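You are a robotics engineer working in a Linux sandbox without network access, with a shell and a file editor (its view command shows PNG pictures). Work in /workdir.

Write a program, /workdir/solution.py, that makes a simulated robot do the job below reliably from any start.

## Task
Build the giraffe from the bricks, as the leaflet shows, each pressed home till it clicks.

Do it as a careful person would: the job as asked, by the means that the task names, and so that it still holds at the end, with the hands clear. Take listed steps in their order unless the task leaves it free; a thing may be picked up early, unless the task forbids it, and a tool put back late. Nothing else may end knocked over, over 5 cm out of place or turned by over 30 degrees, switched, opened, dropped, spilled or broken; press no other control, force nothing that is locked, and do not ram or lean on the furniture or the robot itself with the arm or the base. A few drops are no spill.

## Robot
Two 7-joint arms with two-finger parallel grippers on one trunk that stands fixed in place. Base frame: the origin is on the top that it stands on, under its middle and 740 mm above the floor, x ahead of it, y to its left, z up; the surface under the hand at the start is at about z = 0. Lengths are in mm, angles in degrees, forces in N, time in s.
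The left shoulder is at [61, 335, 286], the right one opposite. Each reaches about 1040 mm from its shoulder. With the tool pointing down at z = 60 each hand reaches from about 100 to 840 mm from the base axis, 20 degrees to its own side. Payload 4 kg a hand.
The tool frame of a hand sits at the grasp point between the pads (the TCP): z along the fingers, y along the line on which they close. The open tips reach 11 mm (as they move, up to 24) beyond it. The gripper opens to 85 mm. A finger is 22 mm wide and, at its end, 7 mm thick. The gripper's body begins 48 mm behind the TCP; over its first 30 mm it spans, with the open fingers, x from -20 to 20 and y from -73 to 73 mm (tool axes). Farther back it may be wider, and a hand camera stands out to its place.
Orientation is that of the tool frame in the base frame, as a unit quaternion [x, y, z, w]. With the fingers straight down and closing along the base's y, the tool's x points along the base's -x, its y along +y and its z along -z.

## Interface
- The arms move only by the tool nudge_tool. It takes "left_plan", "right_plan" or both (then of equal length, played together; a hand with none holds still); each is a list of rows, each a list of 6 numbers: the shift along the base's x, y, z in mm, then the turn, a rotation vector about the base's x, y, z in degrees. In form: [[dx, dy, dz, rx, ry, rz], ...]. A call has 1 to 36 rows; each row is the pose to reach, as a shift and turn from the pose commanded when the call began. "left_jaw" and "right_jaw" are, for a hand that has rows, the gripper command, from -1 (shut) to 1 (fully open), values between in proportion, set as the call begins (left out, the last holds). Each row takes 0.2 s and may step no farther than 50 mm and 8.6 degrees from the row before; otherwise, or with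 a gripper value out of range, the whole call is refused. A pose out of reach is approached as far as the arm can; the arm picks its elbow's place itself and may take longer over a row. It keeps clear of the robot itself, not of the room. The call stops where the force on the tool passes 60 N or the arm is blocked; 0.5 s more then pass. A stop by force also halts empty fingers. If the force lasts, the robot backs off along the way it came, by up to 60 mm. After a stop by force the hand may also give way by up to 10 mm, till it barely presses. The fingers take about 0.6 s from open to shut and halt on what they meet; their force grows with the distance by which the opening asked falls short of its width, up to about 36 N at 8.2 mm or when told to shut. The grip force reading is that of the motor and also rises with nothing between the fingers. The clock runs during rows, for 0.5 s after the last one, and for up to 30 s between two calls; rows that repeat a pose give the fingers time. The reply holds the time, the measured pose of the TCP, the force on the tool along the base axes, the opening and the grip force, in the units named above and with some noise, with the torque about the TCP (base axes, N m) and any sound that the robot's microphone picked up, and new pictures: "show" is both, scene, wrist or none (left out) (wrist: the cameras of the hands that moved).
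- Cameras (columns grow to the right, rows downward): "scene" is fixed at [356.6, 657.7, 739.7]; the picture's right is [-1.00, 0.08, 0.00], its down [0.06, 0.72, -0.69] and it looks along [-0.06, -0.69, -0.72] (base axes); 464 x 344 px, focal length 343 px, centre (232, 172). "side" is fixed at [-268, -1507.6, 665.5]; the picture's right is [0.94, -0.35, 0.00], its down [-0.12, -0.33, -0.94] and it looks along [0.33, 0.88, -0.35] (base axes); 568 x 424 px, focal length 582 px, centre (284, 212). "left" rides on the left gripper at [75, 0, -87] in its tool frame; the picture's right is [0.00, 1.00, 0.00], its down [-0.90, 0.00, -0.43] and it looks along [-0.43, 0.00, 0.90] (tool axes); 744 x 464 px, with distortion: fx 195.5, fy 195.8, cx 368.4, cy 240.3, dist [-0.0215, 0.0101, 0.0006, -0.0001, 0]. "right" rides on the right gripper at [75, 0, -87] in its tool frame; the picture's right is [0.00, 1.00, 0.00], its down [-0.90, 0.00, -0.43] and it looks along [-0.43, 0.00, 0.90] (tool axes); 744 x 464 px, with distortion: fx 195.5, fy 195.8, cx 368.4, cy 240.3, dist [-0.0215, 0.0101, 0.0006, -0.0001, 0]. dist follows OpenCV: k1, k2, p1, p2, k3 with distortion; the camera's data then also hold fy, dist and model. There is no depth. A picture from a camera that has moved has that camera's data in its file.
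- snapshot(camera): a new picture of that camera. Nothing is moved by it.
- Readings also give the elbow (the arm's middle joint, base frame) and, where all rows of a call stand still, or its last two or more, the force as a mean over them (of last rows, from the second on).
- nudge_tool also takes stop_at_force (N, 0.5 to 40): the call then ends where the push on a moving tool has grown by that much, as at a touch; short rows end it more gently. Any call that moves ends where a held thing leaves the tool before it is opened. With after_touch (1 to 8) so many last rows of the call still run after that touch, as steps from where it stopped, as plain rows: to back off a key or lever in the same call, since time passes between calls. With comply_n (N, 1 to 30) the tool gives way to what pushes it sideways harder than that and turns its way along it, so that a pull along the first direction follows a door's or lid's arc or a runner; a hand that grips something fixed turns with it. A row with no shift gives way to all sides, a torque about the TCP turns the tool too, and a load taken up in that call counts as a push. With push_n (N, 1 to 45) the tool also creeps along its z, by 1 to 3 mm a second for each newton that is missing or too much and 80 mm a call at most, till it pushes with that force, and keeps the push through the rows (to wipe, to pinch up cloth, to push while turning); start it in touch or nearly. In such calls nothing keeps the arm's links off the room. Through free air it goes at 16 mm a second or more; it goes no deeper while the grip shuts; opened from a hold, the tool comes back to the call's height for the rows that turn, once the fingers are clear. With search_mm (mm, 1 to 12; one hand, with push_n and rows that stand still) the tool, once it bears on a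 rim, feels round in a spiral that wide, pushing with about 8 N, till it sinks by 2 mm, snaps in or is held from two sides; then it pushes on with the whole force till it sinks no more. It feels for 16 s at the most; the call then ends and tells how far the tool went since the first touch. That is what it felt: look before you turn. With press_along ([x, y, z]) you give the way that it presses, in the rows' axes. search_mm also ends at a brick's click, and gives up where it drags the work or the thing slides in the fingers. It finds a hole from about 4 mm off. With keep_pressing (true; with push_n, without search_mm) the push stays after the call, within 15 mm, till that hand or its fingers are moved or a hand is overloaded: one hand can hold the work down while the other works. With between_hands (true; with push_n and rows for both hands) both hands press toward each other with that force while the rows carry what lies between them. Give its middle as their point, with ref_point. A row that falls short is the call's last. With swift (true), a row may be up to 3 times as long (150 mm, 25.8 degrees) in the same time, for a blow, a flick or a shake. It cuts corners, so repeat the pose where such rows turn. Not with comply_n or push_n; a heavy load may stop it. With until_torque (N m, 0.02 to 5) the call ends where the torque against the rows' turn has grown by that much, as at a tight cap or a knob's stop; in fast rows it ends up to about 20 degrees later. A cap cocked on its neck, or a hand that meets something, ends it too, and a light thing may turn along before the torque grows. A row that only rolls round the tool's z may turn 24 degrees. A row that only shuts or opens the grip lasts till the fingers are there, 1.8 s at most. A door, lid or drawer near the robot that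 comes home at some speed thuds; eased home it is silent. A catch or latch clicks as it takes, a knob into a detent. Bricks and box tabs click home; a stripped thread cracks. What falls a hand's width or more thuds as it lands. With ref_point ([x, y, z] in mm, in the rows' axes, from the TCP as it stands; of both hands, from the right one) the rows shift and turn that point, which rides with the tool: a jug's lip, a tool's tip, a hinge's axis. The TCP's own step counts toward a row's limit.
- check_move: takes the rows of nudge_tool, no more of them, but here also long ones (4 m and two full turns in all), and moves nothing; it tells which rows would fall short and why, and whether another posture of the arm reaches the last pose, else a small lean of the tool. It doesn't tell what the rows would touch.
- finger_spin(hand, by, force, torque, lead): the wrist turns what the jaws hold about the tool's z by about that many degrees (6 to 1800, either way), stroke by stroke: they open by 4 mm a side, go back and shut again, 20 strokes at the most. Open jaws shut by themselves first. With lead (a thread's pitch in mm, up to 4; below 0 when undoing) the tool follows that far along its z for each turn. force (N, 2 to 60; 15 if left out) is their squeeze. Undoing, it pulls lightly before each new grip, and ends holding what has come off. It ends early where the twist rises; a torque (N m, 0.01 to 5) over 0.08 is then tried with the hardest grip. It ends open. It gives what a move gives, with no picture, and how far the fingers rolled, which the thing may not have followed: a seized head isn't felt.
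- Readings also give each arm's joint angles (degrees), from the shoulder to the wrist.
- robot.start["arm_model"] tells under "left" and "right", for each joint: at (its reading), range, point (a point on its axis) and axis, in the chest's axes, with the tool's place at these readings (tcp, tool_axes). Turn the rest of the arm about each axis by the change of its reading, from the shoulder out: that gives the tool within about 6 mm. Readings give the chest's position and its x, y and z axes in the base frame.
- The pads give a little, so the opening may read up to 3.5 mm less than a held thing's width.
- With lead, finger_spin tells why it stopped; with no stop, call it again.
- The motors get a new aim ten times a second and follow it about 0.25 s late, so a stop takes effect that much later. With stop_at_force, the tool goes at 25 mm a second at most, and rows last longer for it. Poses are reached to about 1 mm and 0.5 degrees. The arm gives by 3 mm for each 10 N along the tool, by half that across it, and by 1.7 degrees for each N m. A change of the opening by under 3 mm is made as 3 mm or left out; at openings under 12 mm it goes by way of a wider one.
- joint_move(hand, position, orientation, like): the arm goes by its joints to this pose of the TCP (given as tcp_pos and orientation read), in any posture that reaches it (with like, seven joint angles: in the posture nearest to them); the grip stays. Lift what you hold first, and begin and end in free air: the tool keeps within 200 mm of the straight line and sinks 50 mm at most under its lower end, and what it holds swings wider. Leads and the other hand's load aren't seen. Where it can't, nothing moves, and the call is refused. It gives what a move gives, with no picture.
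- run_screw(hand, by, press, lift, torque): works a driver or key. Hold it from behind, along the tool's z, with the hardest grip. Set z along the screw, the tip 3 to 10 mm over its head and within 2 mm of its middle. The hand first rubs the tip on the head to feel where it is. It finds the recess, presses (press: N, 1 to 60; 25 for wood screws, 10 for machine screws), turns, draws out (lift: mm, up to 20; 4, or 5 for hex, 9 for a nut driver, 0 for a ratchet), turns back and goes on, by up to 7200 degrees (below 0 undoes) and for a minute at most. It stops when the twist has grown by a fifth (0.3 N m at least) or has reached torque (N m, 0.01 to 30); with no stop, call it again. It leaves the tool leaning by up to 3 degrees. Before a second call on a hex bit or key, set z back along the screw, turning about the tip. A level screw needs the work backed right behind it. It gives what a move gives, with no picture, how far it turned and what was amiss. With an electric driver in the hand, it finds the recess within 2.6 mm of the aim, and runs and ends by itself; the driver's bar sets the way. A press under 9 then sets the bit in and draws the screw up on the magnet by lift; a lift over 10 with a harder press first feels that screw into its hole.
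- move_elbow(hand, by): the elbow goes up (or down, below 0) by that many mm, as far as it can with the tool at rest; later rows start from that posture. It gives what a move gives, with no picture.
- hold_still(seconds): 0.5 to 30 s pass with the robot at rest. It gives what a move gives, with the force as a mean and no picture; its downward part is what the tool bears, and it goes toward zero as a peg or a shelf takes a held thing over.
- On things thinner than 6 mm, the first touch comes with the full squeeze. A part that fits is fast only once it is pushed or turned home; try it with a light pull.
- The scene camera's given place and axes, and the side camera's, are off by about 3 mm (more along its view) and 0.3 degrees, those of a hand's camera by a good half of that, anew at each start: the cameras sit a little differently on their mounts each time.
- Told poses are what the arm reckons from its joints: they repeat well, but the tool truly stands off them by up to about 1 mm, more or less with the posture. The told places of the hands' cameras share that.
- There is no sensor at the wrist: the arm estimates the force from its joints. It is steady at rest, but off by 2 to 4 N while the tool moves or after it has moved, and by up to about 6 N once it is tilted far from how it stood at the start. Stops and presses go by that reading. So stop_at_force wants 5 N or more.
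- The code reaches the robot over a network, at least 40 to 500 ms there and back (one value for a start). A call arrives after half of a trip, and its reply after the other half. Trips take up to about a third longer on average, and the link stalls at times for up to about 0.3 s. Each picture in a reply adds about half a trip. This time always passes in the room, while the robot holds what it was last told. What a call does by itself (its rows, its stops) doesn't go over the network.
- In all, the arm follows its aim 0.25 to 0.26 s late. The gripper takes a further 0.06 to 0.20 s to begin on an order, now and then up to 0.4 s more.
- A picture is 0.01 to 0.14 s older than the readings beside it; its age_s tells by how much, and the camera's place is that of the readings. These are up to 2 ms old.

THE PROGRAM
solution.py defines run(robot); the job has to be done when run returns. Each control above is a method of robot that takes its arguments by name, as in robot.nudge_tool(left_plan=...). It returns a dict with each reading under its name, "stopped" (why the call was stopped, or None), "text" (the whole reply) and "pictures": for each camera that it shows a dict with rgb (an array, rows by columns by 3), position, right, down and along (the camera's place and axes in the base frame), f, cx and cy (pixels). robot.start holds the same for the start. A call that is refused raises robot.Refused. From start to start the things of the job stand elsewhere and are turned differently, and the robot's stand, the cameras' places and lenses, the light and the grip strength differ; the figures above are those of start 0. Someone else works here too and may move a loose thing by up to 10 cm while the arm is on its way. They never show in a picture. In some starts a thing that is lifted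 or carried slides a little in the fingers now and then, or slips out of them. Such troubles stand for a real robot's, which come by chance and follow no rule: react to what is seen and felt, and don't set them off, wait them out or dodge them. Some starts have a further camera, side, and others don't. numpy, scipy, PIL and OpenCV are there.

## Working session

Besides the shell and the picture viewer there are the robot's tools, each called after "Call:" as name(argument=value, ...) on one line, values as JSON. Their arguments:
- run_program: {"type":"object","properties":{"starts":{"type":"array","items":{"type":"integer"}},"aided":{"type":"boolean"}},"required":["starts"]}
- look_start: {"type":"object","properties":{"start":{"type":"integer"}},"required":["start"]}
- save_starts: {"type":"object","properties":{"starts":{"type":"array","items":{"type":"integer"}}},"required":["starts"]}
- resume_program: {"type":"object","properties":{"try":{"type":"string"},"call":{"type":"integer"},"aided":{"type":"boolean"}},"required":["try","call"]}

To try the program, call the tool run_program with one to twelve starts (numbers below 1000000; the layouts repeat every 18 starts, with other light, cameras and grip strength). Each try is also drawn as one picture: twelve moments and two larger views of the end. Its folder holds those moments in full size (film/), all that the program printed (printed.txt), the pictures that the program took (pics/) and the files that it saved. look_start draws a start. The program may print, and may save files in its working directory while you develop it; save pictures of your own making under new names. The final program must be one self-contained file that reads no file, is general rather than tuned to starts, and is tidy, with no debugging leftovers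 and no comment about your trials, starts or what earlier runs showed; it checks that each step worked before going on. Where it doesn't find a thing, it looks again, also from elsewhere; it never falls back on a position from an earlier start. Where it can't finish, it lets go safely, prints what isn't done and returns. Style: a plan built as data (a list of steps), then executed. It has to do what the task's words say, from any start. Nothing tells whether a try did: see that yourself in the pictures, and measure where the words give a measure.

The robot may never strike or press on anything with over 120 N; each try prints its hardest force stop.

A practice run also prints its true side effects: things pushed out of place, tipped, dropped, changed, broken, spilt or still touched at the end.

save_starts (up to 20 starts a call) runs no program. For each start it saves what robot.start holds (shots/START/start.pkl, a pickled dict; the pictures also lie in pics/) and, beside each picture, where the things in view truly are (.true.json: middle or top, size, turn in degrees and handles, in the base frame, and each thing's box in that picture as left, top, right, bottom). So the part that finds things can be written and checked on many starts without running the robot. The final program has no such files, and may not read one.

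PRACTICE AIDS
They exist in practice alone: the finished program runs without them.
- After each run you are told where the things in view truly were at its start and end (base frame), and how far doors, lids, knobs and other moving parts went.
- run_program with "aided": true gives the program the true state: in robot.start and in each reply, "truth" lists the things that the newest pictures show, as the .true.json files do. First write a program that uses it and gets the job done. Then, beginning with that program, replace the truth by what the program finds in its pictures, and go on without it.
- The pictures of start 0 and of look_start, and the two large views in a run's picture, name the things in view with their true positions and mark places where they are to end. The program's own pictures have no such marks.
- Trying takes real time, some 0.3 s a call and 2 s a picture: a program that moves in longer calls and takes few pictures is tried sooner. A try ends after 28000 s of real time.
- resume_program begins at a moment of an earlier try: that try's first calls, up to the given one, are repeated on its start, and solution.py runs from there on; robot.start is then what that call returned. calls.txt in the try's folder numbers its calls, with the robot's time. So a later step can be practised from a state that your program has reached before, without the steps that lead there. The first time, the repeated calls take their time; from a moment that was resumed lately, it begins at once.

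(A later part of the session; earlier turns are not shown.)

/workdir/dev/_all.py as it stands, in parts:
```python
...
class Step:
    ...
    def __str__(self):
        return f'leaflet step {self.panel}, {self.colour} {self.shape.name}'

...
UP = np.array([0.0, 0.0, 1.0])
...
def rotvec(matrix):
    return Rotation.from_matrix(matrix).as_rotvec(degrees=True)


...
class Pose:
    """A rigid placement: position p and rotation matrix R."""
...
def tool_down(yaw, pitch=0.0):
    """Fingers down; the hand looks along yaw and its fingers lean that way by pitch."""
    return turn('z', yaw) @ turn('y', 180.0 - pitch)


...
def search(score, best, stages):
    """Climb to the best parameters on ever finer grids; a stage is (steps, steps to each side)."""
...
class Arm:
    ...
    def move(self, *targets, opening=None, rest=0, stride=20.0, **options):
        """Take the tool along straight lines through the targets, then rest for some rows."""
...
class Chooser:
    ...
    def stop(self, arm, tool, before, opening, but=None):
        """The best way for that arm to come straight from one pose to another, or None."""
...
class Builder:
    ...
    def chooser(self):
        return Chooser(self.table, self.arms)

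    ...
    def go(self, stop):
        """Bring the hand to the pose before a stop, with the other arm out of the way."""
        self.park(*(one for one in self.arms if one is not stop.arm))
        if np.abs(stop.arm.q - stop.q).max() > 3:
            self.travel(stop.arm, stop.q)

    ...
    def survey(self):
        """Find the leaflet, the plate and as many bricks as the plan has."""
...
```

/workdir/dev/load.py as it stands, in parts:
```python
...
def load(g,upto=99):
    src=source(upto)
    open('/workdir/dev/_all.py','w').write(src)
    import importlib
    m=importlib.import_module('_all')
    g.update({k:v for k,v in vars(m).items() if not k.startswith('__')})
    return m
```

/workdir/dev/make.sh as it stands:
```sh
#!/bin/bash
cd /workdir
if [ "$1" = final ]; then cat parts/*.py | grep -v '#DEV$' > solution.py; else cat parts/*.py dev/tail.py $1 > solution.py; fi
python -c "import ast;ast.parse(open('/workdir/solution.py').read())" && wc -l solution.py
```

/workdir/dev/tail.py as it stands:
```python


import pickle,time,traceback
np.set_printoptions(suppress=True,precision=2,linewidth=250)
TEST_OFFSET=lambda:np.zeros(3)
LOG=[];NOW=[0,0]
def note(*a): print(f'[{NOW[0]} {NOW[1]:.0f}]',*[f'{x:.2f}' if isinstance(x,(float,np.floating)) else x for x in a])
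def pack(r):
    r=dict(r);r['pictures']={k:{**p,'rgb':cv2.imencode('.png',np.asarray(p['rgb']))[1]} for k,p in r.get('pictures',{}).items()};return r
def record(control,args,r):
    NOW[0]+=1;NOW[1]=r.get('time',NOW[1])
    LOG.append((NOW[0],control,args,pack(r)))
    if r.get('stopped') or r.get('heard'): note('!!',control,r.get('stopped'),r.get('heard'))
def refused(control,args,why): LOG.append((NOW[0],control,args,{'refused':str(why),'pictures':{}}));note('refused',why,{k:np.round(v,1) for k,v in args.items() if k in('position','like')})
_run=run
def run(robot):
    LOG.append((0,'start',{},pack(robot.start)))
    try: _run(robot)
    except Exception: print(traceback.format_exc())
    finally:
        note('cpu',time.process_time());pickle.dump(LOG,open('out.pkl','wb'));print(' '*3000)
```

View /workdir/runs/019_start39/film.png

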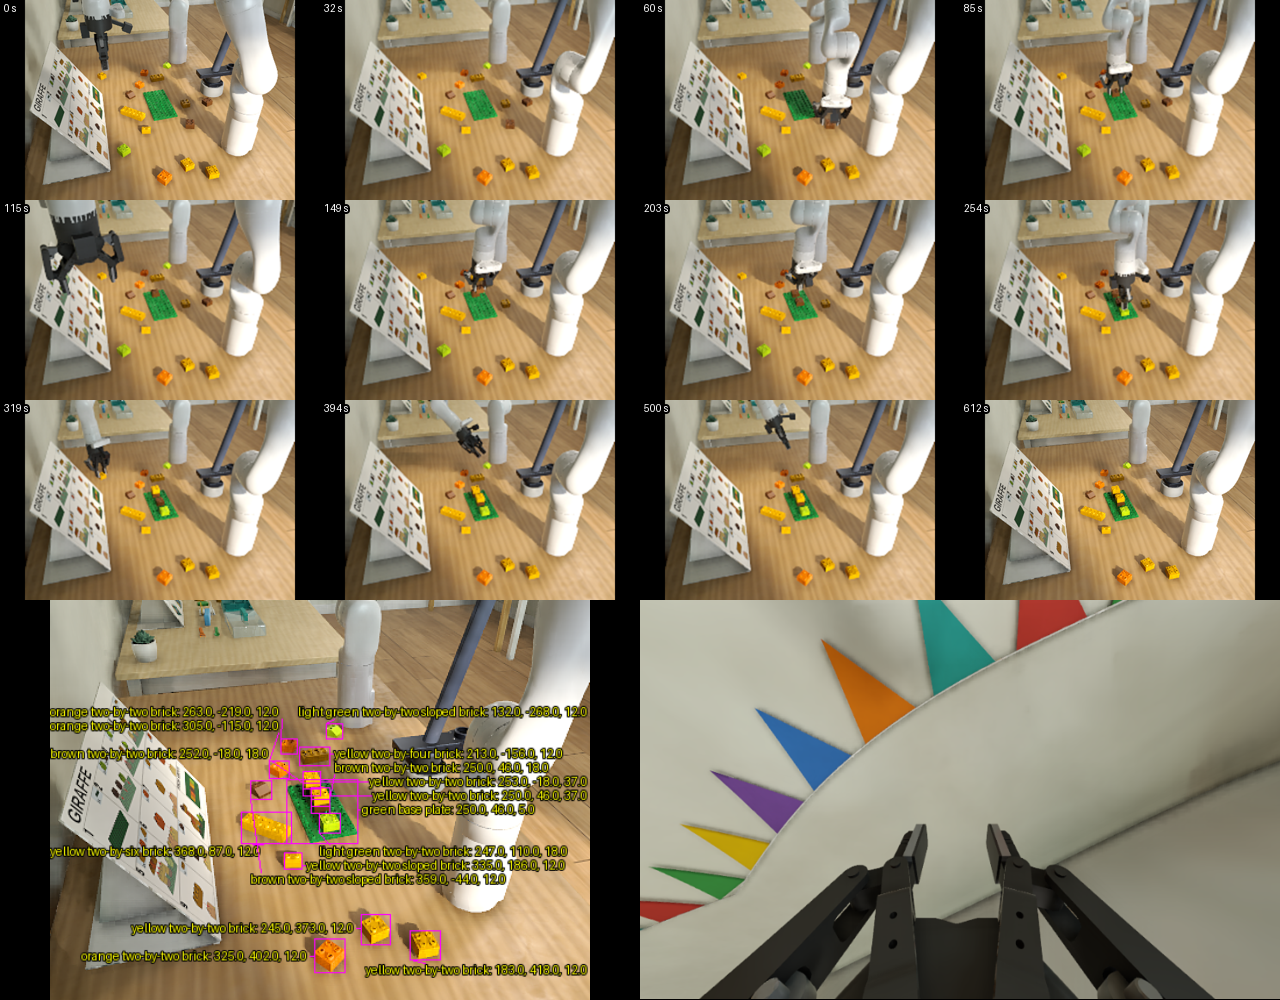

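```bash
cd /workdir/dev; python - <<'E'
import pickle,numpy as np
np.set_printoptions(suppress=True,precision=1,linewidth=200)
L=pickle.load(open('../runs/019_start39/out.pkl','rb'))
for n,c,a,r in L:
    if 190<n<=197:
        print(n,c,{k:(v if k not in('right_plan','left_plan') else (len(v),v[-1])) for k,v in a.items()});print('   ',r.get('text','')[:900].replace('\n',' | '))
E
cd ..; grep -E "transfer|pushed|  press|click|pop" runs/019_start38/printed.txt | sed -e 's/leaflet step //; s/  */ /g' | cut -c1-150 | head -120
```

```text
191 joint_move {'hand': 'right', 'position': [196.29230868192252, -292.83691099616385, 155.11829237200322], 'like': [5.248471189102631, 17.870897119048056, -17.005209843089755, 129.84262573507772, 6.049046163142338, 62.60179134361123, 170.0], 'orientation': [-0.14328693028882664, 0.9567837277710849, -0.06452484696538274, -0.2446840779555657]}
    time: 363.0 | left_tcp_pos: [432.8, 302.5, 1023.1] | left_orientation: [-0.146, 0.627, -0.224, 0.732] | left_wrist_force: [-2.4, -0.2, -4.6] | left_torque: [0.09, -0.68, -0.27] | left_grip_width: 85.3 | left_gripper_force: 0.1 | left_joint angles: [7.3, -12.0, 1.1, 41.8, 2.8, 50.3, 148.7] | left_elbow: [-25.9, 346.1, 697.1] | right_tcp_pos: [196.2, -293.4, 155.4] | right_orientation: [-0.143, 0.957, -0.065, -0.243] | right_wrist_force: [-0.1, 1.2, 1.3] | right_torque: [-0.11, 0.06, 0.15] | right_grip_width: 46.3 | right_gripper_force: 0.0 | right_joint angles: [5.3, 17.5, -16.8, 130.0, 6.0, 62.5, 170.1] | right_elbow: [184.9, -324.0, 688.0] | chest position: [-0.1, 0.1, 285.8] | chest axes: [[1.0, 0.0, 0.0], [0.0, 1.0, 0.0], [0.0, 0.0, 1.0]]
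192 joint_move {'hand': 'right', 'position': [164.4063339413904, -297.5668094031098, 75.70134458626254], 'like': [-48.10374877991398, 48.94902820879488, -29.072722377067393, 133.17412150111738, 1.8549296234143497, 48.787411504853154, 151.51595329501427], 'orientation': [0.3488300177585006, 0.8364937375557331, 0.1626410538850781, -0.3900560643443399]}
    time: 366.1 | left_tcp_pos: [432.8, 302.5, 1023.1] | left_orientation: [-0.145, 0.627, -0.224, 0.732] | left_wrist_force: [-2.5, -0.2, -4.5] | left_torque: [0.1, -0.67, -0.28] | left_grip_width: 85.3 | left_gripper_force: 0.1 | left_joint angles: [7.3, -12.0, 1.1, 41.9, 2.8, 50.3, 148.7] | left_elbow: [-25.9, 346.1, 697.1] | right_tcp_pos: [163.9, -297.9, 75.5] | right_orientation: [0.348, 0.837, 0.163, -0.39] | right_wrist_force: [-0.6, 0.8, 1.2] | right_torque: [-0.56, -0.03, -0.07] | right_grip_width: 46.3 | right_gripper_force: 0.0 | right_joint angles: [-49.3, 49.5, -30.7, 133.2, 3.3, 48.8, 149.8] | right_elbow: [262.1, -575.0, 561.8] | chest position: [-0.1, 0.1, 285.8] | chest axes: [[1.0, 0.0, 0.0], [0.0, 1.0, 0.0], [0.0, 0.0, 1.0]]
193 nudge_tool {'right_plan': (3, [0.022, 0.016, 0.006, 0.002, -0.0, 0.0]), 'right_jaw': 0.0776470588235294}
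    time: 367.4 | left_tcp_pos: [432.8, 302.5, 1023.1] | left_orientation: [-0.145, 0.627, -0.224, 0.732] | left_wrist_force: [-2.5, 0.0, -4.5] | left_mean force: [-2.48, -0.12, -4.51] | left_torque: [0.1, -0.66, -0.3] | left_grip_width: 85.3 | left_gripper_force: 0.1 | left_joint angles: [7.3, -12.0, 1.1, 41.9, 2.8, 50.3, 148.7] | left_elbow: [-25.9, 346.1, 697.1] | right_tcp_pos: [163.9, -298.0, 75.6] | right_orientation: [0.347, 0.838, 0.162, -0.389] | right_wrist_force: [-0.6, 0.8, 1.2] | right_mean force: [-0.62, 0.74, 1.17] | right_torque: [-0.56, -0.03, -0.06] | right_grip_width: 46.3 | right_gripper_force: 0.1 | right_joint angles: [-49.2, 49.4, -30.7, 133.2, 3.3, 48.8, 149.9] | right_elbow: [263.0, -574.7, 561.7] | right joints allow a turn about the tool's z of: [360.0, -120.0] | chest position: [-0.1, 0.1, 285.8] | chest axes: [[1.0, 0.0, 0.0], [0.0, 1.0, 0.0], [0.0, 0.0, 1.0]]
194 snapshot {'camera': 'right'}
    taken
195 nudge_tool {'right_plan': (2, [-9.002, 6.609, -19.746, -0.0, 0.0, 0.527])}
    time: 371.3 | left_tcp_pos: [432.7, 302.5, 1023.1] | left_orientation: [-0.145, 0.627, -0.224, 0.732] | left_wrist_force: [-2.4, -0.1, -4.5] | left_torque: [0.1, -0.66, -0.29] | left_grip_width: 85.3 | left_gripper_force: 0.0 | left_joint angles: [7.3, -12.0, 1.1, 41.9, 2.8, 50.3, 148.7] | left_elbow: [-25.9, 346.1, 697.1] | right_tcp_pos: [155.3, -290.5, 56.3] | right_orientation: [0.344, 0.838, 0.161, -0.391] | right_wrist_force: [0.8, -0.1, 1.6] | right_torque: [-0.39, 0.07, -0.18] | right_grip_width: 46.3 | right_gripper_force: 0.1 | right_joint angles: [-47.5, 53.1, -29.2, 134.8, 4.9, 43.8, 149.1] | right_elbow: [281.9, -581.0, 541.1] | right joints allow a turn about the tool's z of: [360.0, -120.0] | chest position: [-0.1, 0.1, 285.8] | chest axes: [[1.0,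 0.0, 0.0], [0.0, 1.0, 0.0], [0.0, 0.0, 1.0]]
196 nudge_tool {'stop_at_force': 12, 'right_plan': (5, [-9.905, 9.818, -29.908, 0.0, -0.0, 0.0])}
    time: 373.1 | left_tcp_pos: [432.8, 302.5, 1023.1] | left_orientation: [-0.145, 0.627, -0.224, 0.732] | left_wrist_force: [-2.5, -0.1, -4.5] | left_torque: [0.1, -0.67, -0.29] | left_grip_width: 85.3 | left_gripper_force: 0.1 | left_joint angles: [7.3, -12.0, 1.1, 41.9, 2.8, 50.3, 148.7] | left_elbow: [-25.9, 346.1, 697.1] | right_tcp_pos: [148.3, -283.5, 33.2] | right_orientation: [0.344, 0.838, 0.161, -0.391] | right_wrist_force: [0.0, 1.2, 2.8] | right_torque: [-0.65, 0.04, -0.04] | right_grip_width: 46.3 | right_gripper_force: 0.1 | right_joint angles: [-45.8, 57.4, -27.3, 135.9, 6.7, 38.1, 148.4] | right_elbow: [302.1, -586.9, 515.2] | right hand out of reach, approached as far as the arm can: row 5 (row 5: the arm would meet the robot's body; short by 8.0 mm and 0.0 degrees) | right joints allow a turn about the tool's z of: [0.0, -120.0] | chest position: [-0.1, 0.1, 285.8] | chest axes: [[1.0, 0.0, 0.0], [0.0, 1.0, 0.0
197 nudge_tool {'right_plan': (3, [13.731, -13.987, 42.7, -0.066, 0.001, -0.087])}
    time: 374.3 | left_tcp_pos: [432.9, 302.4, 1023.1] | left_orientation: [-0.145, 0.627, -0.224, 0.732] | left_wrist_force: [-2.7, 0.2, -4.4] | left_torque: [0.13, -0.64, -0.34] | left_grip_width: 85.3 | left_gripper_force: 0.0 | left_joint angles: [7.3, -12.0, 1.1, 41.8, 2.8, 50.3, 148.7] | left_elbow: [-25.9, 346.1, 697.1] | right_tcp_pos: [162.1, -297.6, 76.3] | right_orientation: [0.344, 0.839, 0.161, -0.39] | right_wrist_force: [-0.7, 0.9, -0.1] | right_torque: [-0.44, 0.36, -0.12] | right_grip_width: 46.3 | right_gripper_force: 0.0 | right_joint angles: [-49.6, 49.6, -31.6, 133.4, 4.1, 48.8, 149.0] | right_elbow: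 [261.0, -576.1, 561.0] | right joints allow a turn about the tool's z of: [360.0, -120.0] | chest position: [-0.1, 0.1, 285.8] | chest axes: [[1.0, 0.0, 0.0], [0.0, 1.0, 0.0], [0.0, 0.0, 1.0]]
[11 40] transfer 2, brown 2x2 brick left [337.26 96.26 -0.04] tool z [-0.25 0.12 -0.96] to None [ 0.04 0.27 -0.96]
[29 82] press -3.00 2.22 [-1.14 3.08 10.24] -1
[39 100] press -3.00 -0.87 [0.72 0.11 3.49] -1
[40 102] !! nudge_tool None click
[40 102] press -8.11 -3.27 [-0.87 1.26 8.94] 0
[42 104] pushed 0 0 -3.17 0
[43 106] transfer 2, brown 2x2 brick left [322.22 394.65 -0.06] tool z [-0.14 -0.01 -0.99] to None [ 0.02 0.14 -0.99]
[58 141] press -3.00 3.59 [-1.6 -0.25 16.11] -1
[64 155] press -3.00 3.37 [-0.68 1.94 18.32] -1
[70 168] press -3.00 3.64 [ 0.46 3.26 18.69] -1
[76 181] press -3.00 0.56 [-0.06 1.78 9.35] -1
[86 197] press -3.00 -0.97 [-0.95 0.93 7.3 ] -1
[87 200] !! nudge_tool None click
[87 200] press -8.11 -2.17 [-0.63 3.43 15.1 ] 0
[89 202] pushed 0 0 -1.77 0
[116 271] transfer 2, lime 2x2 brick right [238.64 240.48 -0.03] tool z [ 0.02 -0.28 -0.96] to None [-0.04 -0.27 -0.96]
[131 308] press -3.00 1.44 [-0.22 -2.36 9.13] -1
[141 325] press -3.00 -0.47 [-0.95 -0.31 4.37] -1
[142 328] press -8.11 -0.97 [-1.89 -2.22 13.83] -1
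[143 330] press -13.22 -1.17 [-2.98 -4.94 24.74] -1
[144 333] !! nudge_tool None click
[144 333] press -18.33 -3.27 [-1.77 -5.47 30.19] 0
[146 336] pushed 0 0 -2.27 0
[147 337] transfer 3, yellow 2x2 brick right [400.19 46.14 -0.04] tool z [-0. -0. -1.] to None [-0. -0. -1.]
[162 368] press -3.00 1.24 [ 0.57 -1.46 9.43] -1
[172 384] press -3.00 0.52 [-0.58 -0.98 9.72] -1
[173 387] !! nudge_tool None click
[173 387] press -8.11 -0.58 [-1.6 -3.26 19.24] 0
[175 389] pushed 0 0 -0.48 0
[176 391] transfer 3, yellow 2x2 brick right [ 273.4 -163.16 0.04] tool z [-0.21 -0.17 -0.96] to None [-0.04 -0.27 -0.96]
[191 425] press -3.00 0.86 [ 1.43 -2.02 9.44] -1
[201 441] press -3.00 -0.47 [ 0.7 -0.32 5.38] -1
[202 444] press -8.11 -0.97 [-0.5 -2.1 16.46] -1
[203 446] !! nudge_tool None click
[203 446] press -13.22 -1.77 [-1.75 -5.56 27.7 ] 0
[205 449] pushed 0 0 -1.37 0
[206 451] transfer 3, lime sloped brick right [ 344.52 -123.85 -0.09] tool z [-0.15 -0.23 -0.96] to None [-0.04 -0.27 -0.96]
[221 479] press -3.00 2.48 [-1.58 -1.55 12.67] -1
[231 497] press -3.00 0.53 [-0.88 -0.74 8.98] -1
[232 499] press -8.11 -2.37 [-0.23 -0.94 12.39] -1
[233 502] !! nudge_tool None click
[233 502] press -13.22 -2.97 [-1.7 -1.55 21.19] 0
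[235 504] pushed 0 0 -2.47 0
[236 506] transfer 4, yellow 2x6 brick right [105.96 177.2 -0.03] tool z [-0.26 -0.09 -0.96] to None [-0.04 -0.27 -0.96]
[251 539] !! nudge_tool None pop
[251 539] press -3.00 3.20 [-1.13 -0.77 14.86] -2
[261 555] !! nudge_tool None click
[261 555] press -3.00 -1.07 [-0.95 -1.27 11.17] 0
[265 563] press -3.00 -0.17 [-0.41 -1.83 5.5 ] -1
[266 565] press -8.11 -2.57 [-0.62 -0.45 10.66] -1
[268 568] pushed 0 0 -0.97 -1
[270 573] press -3.00 1.63 [-1.56 -1.33 11.23] -1
[271 575] !! nudge_tool None click
[271 575] press -8.11 -0.37 [-2.55 -3.01 20.88] 0
[275 583] press -3.00 -0.07 [-0.74 -1.49 7.17] -1
[276 585] press -8.11 -0.37 [-0.33 -3.76 16.58] -1
[277 588] press -13.22 -0.47 [-2.54 -4.44 27.9 ] -1
[278 590] press -18.33 -0.57 [-3.66 -6.85 39.54] -1
[279 592] press -20.79 -0.57 [-2.31 -7.23 45.83] -1
[281 595] pushed 5 0 0.73 0
[282 597] transfer 5, orange 2x2 brick right [ 405.59 -163.34 -0.15] tool z [-0. -0. -1.] to None [-0. -0. -1.]
[297 626] press -3.00 0.05 [-1.52 -1.69 7.96] -1
[307 643] press -3.00 0.22 [-0.18 -1.11 6.82] -1
[308 646] !! nudge_tool None click
[308 646] press -8.11 -0.28 [-1.98 -4.12 19.49] 0
[310 648] pushed 0 0 0.52 0
[311 650] transfer 5, yellow sloped brick left [ 148.3 -163.56 -0.02] tool z [ 0.01 -0.28 -0.96] to None [-0.04 -0.27 -0.96]
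[329 692] press -3.00 1.08 [-3.38 0.96 7.63] -1
[339 710] press -3.00 0.23 [-1.55 2.67 6.65] -1
[340 712] !! nudge_tool None click
[340 712] press -8.11 -1.07 [-2.83 3.79 13.91] 0
[342 715] pushed 0 0 -0.57 0
[343 717] transfer 5, yellow 2x2 brick left [ 212.49 -271.86 -0.13] tool z [-0.02 -0.14 -0.99] to None [-0.02 -0.14 -0.99]
[358 748] press -3.00 1.38 [-3.22 -0.28 10.02] -1
[368 766] press -3.00 -1.07 [-0.55 -2.38 4.82] -1
[369 769] press -8.11 -1.97 [-2.8 -0.62 13.82] -1
[370 771] !! nudge_tool None click
[370 771] press -13.22 -2.57 [-2.41 4.01 25.61] 0
[372 774] pushed 0 0 -1.57 0
[373 776] transfer 6, orange 2x2 brick left [ 117.45 -227.59 -0.13] tool z [-0.14 0. -0.99] to None [-0.14 0.02 -0.99]
[389 812] press -3.00 1.26 [-0.9 3.25 9.34] -1
[399 830] press -3.00 -0.17 [ 0.37 -3.3 6.28] -1
[400 833] press -8.11 -1.17 [-0.15 -0.02 15.24] -1
[401 835] press -13.22 -1.67 [-1.01 2.59 24.03] -1
[402 838] !! nudge_tool None click
[402 838] press -18.33 -2.77 [-2.55 6.06 36.22] 0
[404 841] pushed 0 0 -1.77 0
[405 842] transfer 7, yellow 2x2 brick right [212.49 369.34 0.08] tool z [-0. -0. -1.] to None [-0. -0. -1.]
[423 886] press -3.00 1.19 [-2.22 -2.26 9.5 ] -1
[433 904] press -3.00 1.02 [-0.05 -1.99 8.7 ] -1
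[434 907] !! nudge_tool None click
[434 907] press -8.11 -0.38 [-2.23 -4.1 18.62] 0
[436 910] pushed 0 0 -0.28 0
[437 911] transfer 8, orange 2x2 brick right [82.72 57.9 0.08] tool z [-0.27 -0.05 -0.96] to None [-0.27 0.04 -0.96]
[454 944] press -3.00 3.34 [ 1.87 -2.64 13.55] -1
[460 959] press -3.00 1.03 [-1.19 -1.84 10.92] -1
[470 976] press -3.00 -0.37 [0.27 0.66 4.43] -1
[471 978] press -8.11 -0.77 [-1.68 -1.7 14.35] -1
[472 981] !! nudge_tool None click
[472 981] press -13.22 -1.97 [-3.35 -3.83 23.67] 0
[474 984] pushed 0 0 -1.47 0
[475 985] transfer 9, yellow 2x4 brick left [ 297.82 -247.19 0.09] tool z [ 0.08 -0.12 -0.99] to None [-0.02 -0.14 -0.99]
[494 1030] press -3.00 0.22 [-0.89 1.68 11.2 ] -1
[504 1050] press -3.00 -1.17 [-1.28 -1.87 2.84] -1
[505 1053] !! nudge_tool None click
[505 1053] press -8.11 -1.57 [-1.09 0.03 13.5 ] 0
[507 1055] pushed 0 0 -1.37 0
[508 1057] transfer 10, brown sloped brick right [278.26 135. 0.03] tool z [-0.06 -0.13 -0.99] to None [ 0.02 0.14 -0.99]
[527 1104] press -3.00 2.25 [-1.83 -1.74 9.42] -1
[537 1122] press -3.00 0.13 [-1.68 -2.1 8.13] -1
[538 1124] press -8.11 -0.67 [-3.22 -2.1 16.83] -1
[539 1127] !! nudge_tool None click
[539 1127] press -13.22 -1.07 [-3.72 -2.15 24.77] 0
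[541 1130] pushed 0 0 -0.37 0
```

```bash
cd /workdir; cat parts/20_kin.py; cat dev/dry.py
```

```text
# ---------------------------------------------------------------------------------------------
# The robot's body: kinematics, clearance, routes
# ---------------------------------------------------------------------------------------------

TRUNK = [Capsule((0, 0, -20), (0, 0, 15), 52), Capsule((0, 0, 0), (0, 0, 100), 38),
         Box(Pose.flat(-25, 0, 103), np.array([100, 30, 18])),
         Capsule((-5, 0, 115), (-145, 0, 660), 22), Capsule((-140, 0, 660), (-90, 0, 850), 75)]

# Balls (x, y, z, radius) in the tool frame that cover the hand behind the fingers.
HAND_BALLS = np.array(
    [(0, 0, z, 42) for z in range(-280, -119, 32)]
    + [(0, 0, -100, 36), (0, -18, -72, 26), (0, 18, -72, 26), (-43, 0, -96, 22), (-43, 0, -116, 22),
       (55, 0, -116, 14), (82, -9, -100, 21), (82, 9, -100, 21),
       (58, -30, -156, 24), (58, 0, -156, 24), (58, 30, -156, 24)], float)
JOINT_MARGIN = np.array([6, 6, 6, 4, 6, 5, 5])


def tip_reach(opening):
    """How far the finger tips stand beyond the TCP; they swing on a link as they close."""
    return float(np.sqrt(57.0 ** 2 - (opening / 2 - 5) ** 2) - 32.5)


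def finger_balls(opening):
    y, z = opening / 2, tip_reach(opening)
    one = ([(x, y + 3.5, z - 4, 4.5) for x in (-7.5, 0, 7.5)]
           + [(x, y + 4, z - back, 6) for x in (-6, 6) for back in (13, 23, 33)]
           + [(x, y + 14, z - 46, 14) for x in (-6, 6)]
           + [(0, y / 2 + 32, z - 64, 21), (0, y / 2 + 28, -72, 21)])
    return np.array(one + [(x, -y, z, r) for x, y, z, r in one], float)


class Chain:
    """Kinematics of one arm, for many postures at once."""

    def __init__(self, model, chest):
        self.at = np.array(model['at'])
        self.low, self.high = np.array(model['range']).T + np.outer([1, -1], JOINT_MARGIN)
        self.points = chest.apply(model['point'])
        self.axes = unit(model['axis']) @ chest.R.T
        self.tool = chest @ Pose(np.array(model['tcp']),
                                 Rotation.from_matrix(np.array(model['tool_axes']).T).as_matrix())
        self.foot = self.points[0] * [1, 1, 0]
        self.column = Capsule(self.foot, self.foot + UP * self.points[1, 2], 50)

    def forward(self, q):
        """Joint places, joint axes, TCP places and tool rotations of the postures q."""
        angles = np.radians(np.atleast_2d(q) - self.at)
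        count = len(angles)
        rot, shift = np.tile(np.eye(3), (count, 1, 1)), np.zeros((count, 3))
        points, axes = np.empty((2, count, 7, 3))
        for i, (point, axis) in enumerate(zip(self.points, self.axes)):
            points[:, i], axes[:, i] = rot @ point + shift, rot @ axis
            cross, angle = np.cross(np.eye(3), axis), angles[:, i, None, None]
            rot = rot @ (np.eye(3) + np.sin(angle) * cross + (1 - np.cos(angle)) * (cross @ cross))
            shift = points[:, i] - rot @ point
        return points, axes, rot @ self.tool.p + shift, rot @ self.tool.R

    def pose(self, q):
        _, _, place, rot = self.forward(q)
        return Pose(place[0], rot[0])

    def solve(self, places, rots, seeds, keep_swivel=False, rounds=40):
        """Postures near the seeds that reach the poses, and which of them do."""
        q, lever = np.array(seeds, float), 250.0
        for _ in range(rounds):
            points, axes, place, rot = self.forward(q)
            twist = Rotation.from_matrix(rots @ rot.transpose(0, 2, 1)).as_rotvec()
            error = np.hstack([places - place, lever * twist])
            reached = np.linalg.norm(error, axis=1) < 0.3
            if reached.all():
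                break
            jac = np.concatenate([np.cross(axes, place[:, None] - points), lever * axes], 2)
            if keep_swivel:
                jac[:, 2] = 0
            normal = jac.transpose(0, 2, 1) @ jac + 50 * np.eye(6)
            step = np.degrees(jac @ np.linalg.solve(normal, error[..., None]))[..., 0]
            q += step / np.maximum(1, np.abs(step).max(1, keepdims=True) / 20)
            q[:, 3] = np.clip(q[:, 3], self.low[3], self.high[3])
            if keep_swivel:
                q = (q + 180) % 360 - 180
        return q, reached & ((q >= self.low) & (q <= self.high)).all(1)

    def postures(self, pose):
        """The elbow-up postures that reach a pose, the plainest first."""
        wrist = pose.apply(self.tool.inverse().apply(self.points[5]))
        span = np.linalg.norm(wrist - self.points[1])
        if not 235 < span < 740:
            return []
        heading = np.degrees(np.arctan2(*(wrist - self.foot)[1::-1])) * self.axes[0, 2]
        seeds = np.array([(heading, span / 12, swivel, 200 - span / 4.2, 0, bend, 0)
                          for swivel in (0, 25, -25) for bend in (45, -45)])
        _, axes, _, rot = self.forward(seeds)
        side = rot[:, :, 1]
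        seeds[:, 6] = np.degrees(np.arctan2((np.cross(side, pose.R[:, 1]) * axes[:, 6]).sum(1),
                                            side @ pose.R[:, 1]))
        q, good = self.solve(pose.p, pose.R, seeds, keep_swivel=True)
        found = []
        for one in sorted(q[good], key=self.strain):
            if all(np.abs(one - other).max() > 5 for other in found):
                found.append(one)
        return found

    def strain(self, q):
        """How awkward a posture is: twisted, or near the ends of its joints."""
        room = np.minimum(q - self.low, self.high - q)
        return abs(q[2]) / 25 + abs(q[4]) / 60 + (np.maximum(0, 1 - room / 14) ** 2).sum() * 3

    def follow(self, q, poses):
        """Postures along a short way of the tool, or None where a joint runs out."""
        way, good = self.solve(np.array([pose.p for pose in poses]),
                               np.array([pose.R for pose in poses]), [q] * len(poses), rounds=15)
        return way if good.all() else None

    def capsules(self, q):
        """The arm as an obstacle to the other one."""
        (points,), _, (place,), (rot,) = self.forward(q)
        return [self.column, Capsule(points[1], points[3], 62), Capsule(points[3], points[5], 55),
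                Capsule(points[5], place - 140 * rot[:, 2], 50),
                Capsule(place - 120 * rot[:, 2], place - 60 * rot[:, 2], 105)]

    def clearance(self, q, tool_balls, obstacles):
        """For each posture, the free space round the arm and round each of the tool's balls."""
        points, _, place, rot = self.forward(q)
        shares = np.linspace(0, 1, 7)[:, None]
        upper = points[:, None, 1] + shares[2:] * (points[:, None, 3] - points[:, None, 1])
        fore = points[:, None, 3] + shares[1:] * (points[:, None, 5] - points[:, None, 3])
        hand = place[:, None] + tool_balls[:, :3] @ rot.transpose(0, 2, 1)
        centres = np.concatenate([upper, fore, hand], 1)
        radii = np.r_[[60] * 5, [52] * 6, tool_balls[:, 3]]
        free = centres[..., 2].copy()
        for obstacle in obstacles:
            free = np.minimum(free, obstacle.distance(centres))
        own = np.minimum(self.column.distance(hand),
                         Capsule(points[:, None, 1], points[:, None, 3], 55).distance(hand))
        free[:, 11:] = np.minimum(free[:, 11:], own)
        return free - radii

    def route(self, start, goal, tool_balls, obstacles, rng):
        """Waypoints of a free way through joint space, or None."""
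        ends = self.clearance(np.array([start, goal]), tool_balls, obstacles)
        needed = np.minimum(ends.min(0) - 3, 25)

        def line(a, b):
            return np.linspace(a, b, int(np.abs(a - b).max() / 2) + 3)

        def free(a, b):
            return all((self.clearance(q, tool_balls, obstacles) >= needed).all()
                       for q in (line(a, b)[::6], line(a, b)))

        def near(q):
            spread = rng.uniform(0.2, 1.5) * np.array([25, 25, 8, 25, 15, 25, 30])
            lean_back = np.array([0, -0.6, 0, 0, 0, 0, 0])
            return np.clip(q + spread * (rng.normal(size=7) + lean_back), self.low, self.high)

        def length(way):
            return np.abs(np.diff(way, axis=0)).max(1).sum()

        if free(start, goal):
            return [goal]
        ways, outs, ins = [], [], []
        for attempt in range(400):
            via = near(start + rng.uniform() * (goal - start))
            leaves, arrives = free(start, via), free(via, goal)
            if leaves and arrives:
                ways.append([start, via, goal])
            elif leaves:
                outs.append(via)
                ways += [[start, via, other, goal] for other in ins[-4:] if free(via, other)]
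            elif arrives:
                ins.append(via)
                ways += [[start, other, via, goal] for other in outs[-4:] if free(other, via)]
            if len(ways) >= 8 or (ways and attempt > 60):
                break
        return min(ways, key=length)[1:] if ways else None

    def split(self, start, goal):
        """Cut a joint move into pieces along which the tool stays near a straight line."""
        _, _, places, _ = self.forward(np.linspace(start, goal, 15))
        stray = Capsule(places[0], places[-1] + 1e-3, 0).distance(places).max()
        sink = min(places[0, 2], places[-1, 2]) - places[:, 2].min()
        if stray < 150 and sink < 35:
            return [goal]
        middle = (start + goal) / 2
        return self.split(start, middle) + self.split(middle, goal)


import sys,time;sys.path.insert(0,'dev')
from load import *;M=load(globals());G=vars(M)
from truth import *
M.note=lambda *a:None;M.record=lambda *a:None
def kind(t):
    n=t['name'];c='lime' if 'light green' in n else n.split()[0]
    return c,(SLOPE if 'sloped' in n else FOUR if 'four' in n else SIX if 'six' in n else SQUARE)
class R: pass
def setup(st):
    s=start(st);r=R();r.start=s;link=Link(r);arms=[Arm(link,h) for h in('left','right')]
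    stand=find_leaflet([View(s['pictures'][k]) for k in('scene','left','right')])
    tb=Table([a.chain.foot for a in arms],stand,find_back_edge([View(p) for p in s['pictures'].values()],stand))
    for t in truth(st):
        P=Pose.flat(*t['centre'][:2],0,t['yaw'])
        if 'plate' in t['name']: tb.plate=P
        else: tb.bricks.append(Brick(*kind(t),P,.6,200));tb.landmarks.append(P.p)
    return link,arms,tb
def put(link,arm,q):
    p=arm.chain.pose(q);link.readings[arm.side+'_joint angles']=q;link.readings[arm.side+'_tcp_pos']=p.p
if __name__=='__main__':
  for st in map(int,sys.argv[1:]):
    link,arms,tb=setup(st);rng=np.random.default_rng(0);out=[];t0=time.time()
    for step in PLAN:
        for k in range(4):
            ch=Chooser(tb,arms);c=[b for b in tb.bricks if b.is_for(step)]
            if not c: out.append('unknown');tr=None;break
            o=[t for t in (ch.direct(b,step) for b in c) if t]
            tr=min(o,key=lambda t:t.cost) if o else next((t for t in (ch.relay(b,step,rng) for b in c) if t),None)
            if tr is None: out.append(f'FAIL({step},{c[0].pose.p[:2]})');tb.bricks.remove(c[0]);break
            a=tr.take.arm;o=[x for x in arms if x is not a][0]
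            for arm,q in ((o,o.parked),(a,tr.take.q),(a,tr.leave.q)):
                oth=[x for x in arms if x is not arm][0];B=np.vstack([HAND_BALLS,finger_balls(46)]);ob=tb.overhead()+oth.chain.capsules(oth.q)
                w=arm.chain.route(arm.q,q,B,ob,rng)
                if w is None: out.append('NOWAY')
                else:
                    W=[arm.q]+w;c=min(arm.chain.clearance(np.linspace(u,v,40),B,tb.room[:3]).min() for u,v in zip(W,W[1:]))
                    if c<8: out.append(f'wall{c:.0f}')
                put(link,arm,q)
            pit=round(np.degrees(np.arccos(min(1,-tr.take.tool.R[2,2]))))
            if tr.settles: tr.brick.pose=tr.settles;out.append(f'({a.side[0]}{pit})')
            else:
                tb.bricks.remove(tr.brick);out.append(a.side[0].upper()+(str(pit) if pit else '')+('x' if abs(tr.leave.tool.R[:,1]@tb.plate.R[:,0])>.7 else ''));break
        tb.built.append(step)
    print(st,' '.join(out),round(time.time()-t0),flush=True)
```

```bash
cd /workdir; cat > dev/x_guard.py <<'E'

import re
def chk(arm,poses):
    rows=[np.r_[p.p-arm.aim.p,rotvec(p.R@arm.aim.R.T)].round(3).tolist() for p in poses]
    r=arm.link.robot.check_move(**{arm.side+'_plan':rows})
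    return r
def run(robot):
    b=Builder(robot);b.survey();L,R=b.arms
    foot=R.chain.foot;print('foot',foot,L.chain.foot)
    tool=Pose(np.array([200,-200,130.]),tool_down(-45))
    st=b.chooser().stop(L,tool,tool,85);b.go(st)
    first=True
    for op in (46,85,10):
      L.move(L.aim,opening=op,rest=4)
      for ang in (45,):
        d=np.array([np.cos(np.radians(ang)),np.sin(np.radians(ang)),0])
        for z in (8,40,120,200):
          for yaw in (-45,-135,45,135):
            rs=np.arange(200,35,-5)
            r=chk(L,[Pose(foot+d*x+z*UP,tool_down(yaw)) for x in rs])
            if first: print({k:v for k,v in r.items() if k!='pictures'});first=False
            m=re.search(r'row[s]? (\d+)',r['text'])
            print(op,'z',z,'yaw',yaw,'first r',m and rs[int(m.group(1))-1],r['text'][:200])
E
dev/make.sh dev/x_guard.py
```

```text
2246 solution.py
```

Call:
run_program(starts=[39], aided=true)

```text
start 39: the program ran to its end; ended at 66 s after 68 calls; force stops 0; side effects: none; picture: runs/020_start39/film.png
truly, at the start (base frame, mm): green base plate middle [252.0, 42.0, 5.0], turned 92.0 degrees; brown two-by-two brick middle [57.0, 85.0, 12.0], turned 19.0 degrees; brown two-by-two brick middle [174.0, 199.0, 12.0], turned 163.0 degrees; light green two-by-two brick middle [427.0, 269.0, 12.0], turned 30.0 degrees; yellow two-by-two brick middle [149.0, 74.0, 12.0], turned -178.0 degrees; yellow two-by-two brick middle [183.0, 418.0, 12.0], turned 179.0 degrees; light green two-by-two sloped brick middle [132.0, -268.0, 12.0], turned 135.0 degrees; yellow two-by-six brick middle [368.0, 87.0, 12.0], turned -43.0 degrees; yellow two-by-two sloped brick middle [335.0, 186.0, 12.0], turned -101.0 degrees; orange two-by-two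 brick middle [305.0, -115.0, 12.0], turned 125.0 degrees; yellow two-by-two brick middle [245.0, 373.0, 12.0], turned -167.0 degrees; orange two-by-two brick middle [263.0, -219.0, 12.0], turned -118.0 degrees; yellow two-by-two brick middle [469.0, -237.0, 12.0], turned 32.0 degrees; orange two-by-two brick middle [325.0, 402.0, 12.0], turned 127.0 degrees; yellow two-by-four brick middle [213.0, -156.0, 12.0], turned -175.0 degrees; brown two-by-two sloped brick middle [359.0, -44.0, 12.0], turned 120.0 degrees
truly, at the end (base frame, mm): green base plate middle [252.0, 42.0, 5.0], turned 92.0 degrees; brown two-by-two brick middle [57.0, 85.0, 12.0], turned 19.0 degrees; brown two-by-two brick middle [174.0, 199.0, 12.0], turned 163.0 degrees; light green two-by-two brick middle [427.0, 269.0, 12.0], turned 30.0 degrees; yellow two-by-two brick middle [149.0, 74.0, 12.0], turned -178.0 degrees; yellow two-by-two brick middle [183.0, 418.0, 12.0], turned 179.0 degrees; light green two-by-two sloped brick middle [132.0, -268.0, 12.0], turned 135.0 degrees; yellow two-by-six brick middle [368.0, 87.0, 12.0], turned -43.0 degrees; yellow two-by-two sloped brick middle [335.0, 186.0, 12.0], turned -101.0 degrees; orange two-by-two brick middle [305.0, -115.0, 12.0], turned 125.0 degrees; yellow two-by-two brick middle [245.0, 373.0, 12.0], turned -167.0 degrees; orange two-by-two brick middle [263.0, -219.0, 12.0], turned -118.0 degrees; yellow two-by-two brick middle [469.0, -237.0, 12.0], turned 32.0 degrees; orange two-by-two brick middle [325.0, 402.0, 12.0], turned 127.0 degrees; yellow two-by-four brick middle [213.0, -156.0, 12.0], turned -175.0 degrees; brown two-by-two sloped brick middle [359.0, -44.0, 12.0], turned 120.0 degrees
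0 left hand would fall short: row 1, 2, 3, 4, 5, 6, 7, 8, 9, 10, 11, 12, 13, 14, 15, 16, 17, 18, 19, 20, 21, 22, 23, 24, 25, 26, 27, 28, 29, 30, 31, 32, 33 (row 1: joint 7 at its end (1 is at the should
10 z 40 yaw 45 first r 145 left hand would fall short: row 12, 13, 14, 15, 16, 17, 18, 19, 20, 21, 22, 23, 24, 25, 26, 27, 28, 29, 30, 31, 32, 33 (row 12: the arm would meet the robot's body; short by 8.0 mm and 0.0 degrees; no
10 z 40 yaw 135 first r 115 left hand would fall short: row 18, 19, 20, 21, 22, 23, 24, 25, 26, 27, 28, 29, 30, 31, 32, 33 (row 18: the arm would meet the robot's body; short by 4.0 mm and 0.0 degrees; no clear posture reaches t
10 z 120 yaw -45 first r 115 left hand would fall short: row 18, 19, 20, 21, 22, 23, 24, 25, 26, 27, 28, 29, 30, 31, 32, 33 (row 18: the arm would meet the robot's body; short by 4.0 mm and 0.0 degrees; no clear posture reaches t
10 z 120 yaw -135 first r 200 left hand would fall short: row 1, 2, 3, 4, 5, 6, 7, 8, 9, 10, 11, 12, 13, 14, 15, 16, 17, 18, 19, 20, 21, 22, 23, 24, 25, 26, 27, 28, 29, 30, 31, 32, 33 (row 1: joint 6, 7 at its end (1 is at the sho
10 z 120 yaw 45 first r 150 left hand would fall short: row 11, 12, 13, 14, 15, 16, 17, 18, 19, 20, 21, 22, 23, 24, 25, 26, 27, 28, 29, 30, 31, 32, 33 (row 11: the arm would meet the other arm; short by 4.0 mm and 0.0 degrees; n
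10 z 120 yaw 135 first r 115 left hand would fall short: row 18, 19, 20, 21, 22, 23, 24, 25, 26, 27, 28, 29, 30, 31, 32, 33 (row 18: the arm would meet the robot's body; short by 4.0 mm and 0.0 degrees; no clear posture reaches t
10 z 200 yaw -45 first r 120 left hand would fall short: row 17, 18, 19, 20, 21, 22, 23, 24, 25, 26, 27, 28, 29, 30, 31, 32, 33 (row 17: the arm would meet the other arm; short by 4.0 mm and 0.0 degrees; no clear posture reaches 
10 z 200 yaw -135 first r 200 left hand would fall short: row 1, 2, 3, 4, 5, 6, 7, 8, 9, 10, 11, 12, 13, 14, 15, 16, 17, 18, 19, 20, 21, 22, 23, 24, 25, 26, 27, 28, 29, 30, 31, 32, 33 (row 1: joint 6, 7 at its end (1 is at the sho
10 z 200 yaw 45 first r 155 left hand would fall short: row 10, 11, 12, 13, 14, 15, 16, 17, 18, 19, 20, 21, 22, 23, 24, 25, 26, 27, 28, 29, 30, 31, 32, 33 (row 10: the arm would meet the other arm; short by 5.0 mm and 0.0 degree
10 z 200 yaw 135 first r 120 left hand would fall short: row 17, 18, 19, 20, 21, 22, 23, 24, 25, 26, 27, 28, 29, 30, 31, 32, 33 (row 17: the arm would meet the other arm; short by 4.0 mm and 0.0 degrees; no clear posture reaches
```

```bash
cd /workdir; grep -m1 "'text'" runs/020_start39/printed.txt | cut -c1-900; grep -E "^(46|85|10) z" runs/020_start39/printed.txt | grep -v "yaw -135" | sed -E 's/left hand would fall short: row [0-9, ]+//; s/; short by/ /; s/ and 0.0 deg.*//' | cut -c1-100; grep foot runs/020_start39/printed.txt
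```

```text
{'stopped': None, 'text': "left hand would fall short: row 17, 18, 19, 20, 21, 22, 23, 24, 25, 26, 27, 28, 29, 30, 31, 32, 33 (row 17: the arm would meet the robot's body; short by 3.0 mm and 0.0 degrees; no clear posture reaches the last pose from here)", 'left hand would fall short': "row 17, 18, 19, 20, 21, 22, 23, 24, 25, 26, 27, 28, 29, 30, 31, 32, 33 (row 17: the arm would meet the robot's body; short by 3.0 mm and 0.0 degrees; no clear posture reaches the last pose from here)", 'truth': [{'name': 'green base plate', 'centre': [252.0, 42.0, 5.0], 'size': [192.0, 96.0, 11.0], 'yaw': 92.0, 'tilt': 0, 'foot_top_z': [0.0, 11.0]}, {'name': 'brown two-by-two brick', 'centre': [57.0, 85.0, 12.0], 'size': [32.0, 32.0, 23.0], 'yaw': 19.0, 'tilt': 0, 'foot_top_z': [0.0, 23.0]}, {'name': 'brown two-by-two brick', 'centre': [174.0, 199.0, 12.0], 'size': [32.0, 32.0, 23.0], 'yaw': 163.0, 'tilt'
46 z 8 yaw -45 first r 120 (row 17: the arm would meet the robot's body  3.0 mm
46 z 8 yaw 45 first r 145 (row 12: the arm would meet the robot's body  8.0 mm
46 z 8 yaw 135 first r 120 (row 17: the arm would meet the robot's body  3.0 mm
46 z 40 yaw -45 first r 120 (row 17: the arm would meet the robot's body  3.0 mm
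46 z 40 yaw 45 first r 145 (row 12: the arm would meet the robot's body  8.0 mm
46 z 40 yaw 135 first r 120 (row 17: the arm would meet the robot's body  3.0 mm
46 z 120 yaw -45 first r 120 (row 17: the arm would meet the robot's body  3.0 mm
46 z 120 yaw 45 first r 150 (row 11: the arm would meet the other arm  4.0 mm
46 z 120 yaw 135 first r 120 (row 17: the arm would meet the robot's body  3.0 mm
46 z 200 yaw -45 first r 125 (row 16: the arm would meet the other arm  5.0 mm
46 z 200 yaw 45 first r 155 (row 10: the arm would meet the other arm  5.0 mm
46 z 200 yaw 135 first r 125 (row 16: the arm would meet the other arm  4.0 mm
85 z 8 yaw -45 first r 125 (row 16: the arm would meet the robot's body  5.0 mm
85 z 8 yaw 45 first r 145 (row 12: the arm would meet the robot's body  8.0 mm
85 z 8 yaw 135 first r 125 (row 16: the arm would meet the robot's body  5.0 mm
85 z 40 yaw -45 first r 125 (row 16: the arm would meet the robot's body  5.0 mm
85 z 40 yaw 45 first r 145 (row 12: the arm would meet the robot's body  8.0 mm
85 z 40 yaw 135 first r 125 (row 16: the arm would meet the robot's body  6.0 mm
85 z 120 yaw -45 first r 125 (row 16: the arm would meet the robot's body  6.0 mm
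85 z 120 yaw 45 first r 150 (row 11: the arm would meet the other arm  4.0 mm
85 z 120 yaw 135 first r 125 (row 16: the arm would meet the robot's body  6.0 mm
85 z 200 yaw -45 first r 130 (row 15: the arm would meet the other arm  3.0 mm
85 z 200 yaw 45 first r 155 (row 10: the arm would meet the other arm  5.0 mm
85 z 200 yaw 135 first r 130 (row 15: the arm would meet the other arm  3.0 mm
10 z 8 yaw -45 first r 115 (row 18: the arm would meet the robot's body  4.0 mm
10 z 8 yaw 45 first r 145 (row 12: the arm would meet the robot's body  8.0 mm
10 z 8 yaw 135 first r 115 (row 18: the arm would meet the robot's body  4.0 mm
10 z 40 yaw -45 first r 115 (row 18: the arm would meet the robot's body  4.0 mm
10 z 40 yaw 45 first r 145 (row 12: the arm would meet the robot's body  8.0 mm
10 z 40 yaw 135 first r 115 (row 18: the arm would meet the robot's body  4.0 mm
10 z 120 yaw -45 first r 115 (row 18: the arm would meet the robot's body  4.0 mm
10 z 120 yaw 45 first r 150 (row 11: the arm would meet the other arm  4.0 mm
10 z 120 yaw 135 first r 115 (row 18: the arm would meet the robot's body  4.0 mm
10 z 200 yaw -45 first r 120 (row 17: the arm would meet the other arm  4.0 mm
10 z 200 yaw 45 first r 155 (row 10: the arm would meet the other arm  5.0 mm
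10 z 200 yaw 135 first r 120 (row 17: the arm would meet the other arm  4.0 mm
foot [  59.9 -329.9    0. ] [ 59.9 330.1   0. ]
{'stopped': None, 'text': "left hand would fall short: row 17, 18, 19, 20, 21, 22, 23, 24, 25, 26, 27, 28, 29, 30, 31, 32, 33 (row 17: the arm would meet the robot's body; short by 3.0 mm and 0.0 degrees; no clear posture reaches the last pose from here)", 'left hand would fall short': "row 17, 18, 19, 20, 21, 22, 23, 24, 25, 26, 27, 28, 29, 30, 31, 32, 33 (row 17: the arm would meet the robot's body; short by 3.0 mm and 0.0 degrees; no clear posture reaches the last pose from here)", 'truth': [{'name': 'green base plate', 'centre': [252.0, 42.0, 5.0], 'size': [192.0, 96.0, 11.0], 'yaw': 92.0, 'tilt': 0, 'foot_top_z': [0.0, 11.0]}, {'name': 'brown two-by-two brick', 'centre': [57.0, 85.0, 12.0], 'size': [32.0, 32.0, 23.0], 'yaw': 19.0, 'tilt': 0, 'foot_top_z': [0.0, 23.0]}, {'name': 'brown two-by-two brick', 'centre': [174.0, 199.0, 12.0], 'size': [32.0, 32.0, 23.0], 'yaw': 163.0, 'tilt': 0, 'foot_top_z': [0.0, 23.0]}, {'name': 'light green two-by-two brick', 'centre': [427.0, 269.0, 12.0], 'size': [32.0, 32.0, 23.0], 'yaw': 30.0, 'tilt': 0, 'foot_top_z': [0.0, 23.0]}, {'name': 'yellow two-by-two brick', 'centre': [149.0, 74.0, 12.0], 'size': [32.0, 32.0, 23.0], 'yaw': -178.0, 'tilt': 0, 'foot_top_z': [0.0, 23.0]}, {'name': 'yellow two-by-two brick', 'centre': [183.0, 418.0, 12.0], 'size': [32.0, 32.0, 23.0], 'yaw': 179.0, 'tilt': 0, 'foot_top_z': [0.0, 23.0]}, {'name': 'light green two-by-two sloped brick', 'centre': [132.0, -268.0, 12.0], 'size': [32.0, 32.0, 23.0], 'yaw': 135.0, 'tilt': 0, 'foot_top_z': [0.0, 23.0]}, {'name': 'yellow two-by-six brick', 'centre': [368.0, 87.0, 12.0], 'size': [96.0, 32.0, 23.0], 'yaw': -43.0, 'tilt': 0, 'foot_top_z':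 [0.0, 23.0]}, {'name': 'yellow two-by-two sloped brick', 'centre': [335.0, 186.0, 12.0], 'size': [32.0, 32.0, 23.0], 'yaw': -101.0, 'tilt': 0, 'foot_top_z': [0.0, 23.0]}, {'name': 'orange two-by-two brick', 'centre': [305.0, -115.0, 12.0], 'size': [32.0, 32.0, 23.0], 'yaw': 125.0, 'tilt': 0, 'foot_top_z': [0.0, 23.0]}, {'name': 'yellow two-by-two brick', 'centre': [245.0, 373.0, 12.0], 'size': [32.0, 32.0, 23.0], 'yaw': -167.0, 'tilt': 0, 'foot_top_z': [0.0, 23.0]}, {'name': 'orange two-by-two brick', 'centre': [263.0, -219.0, 12.0], 'size': [32.0, 32.0, 23.0], 'yaw': -118.0, 'tilt': 0, 'foot_top_z': [0.0, 23.0]}, {'name': 'yellow two-by-two brick', 'centre': [469.0, -237.0, 12.0], 'size': [32.0, 32.0, 23.0], 'yaw': 32.0, 'tilt': 0, 'foot_top_z': [0.0, 23.0]}, {'name': 'orange two-by-two brick', 'centre': [325.0, 402.0, 12.0], 'size': [32.0, 32.0, 23.0], 'yaw': 127.0, 'tilt': 0, 'foot_top_z': [0.0, 23.0]}, {'name': 'yellow two-by-four brick', 'centre': [213.0, -156.0, 12.0], 'size': [64.0, 32.0, 23.0], 'yaw': -175.0, 'tilt': 0, 'foot_top_z': [0.0, 23.0]}, {'name': 'brown two-by-two sloped brick', 'centre': [359.0, -44.0, 12.0], 'size': [32.0, 32.0, 23.0], 'yaw': 120.0, 'tilt': 0, 'foot_top_z': [0.0, 23.0]}]}
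```

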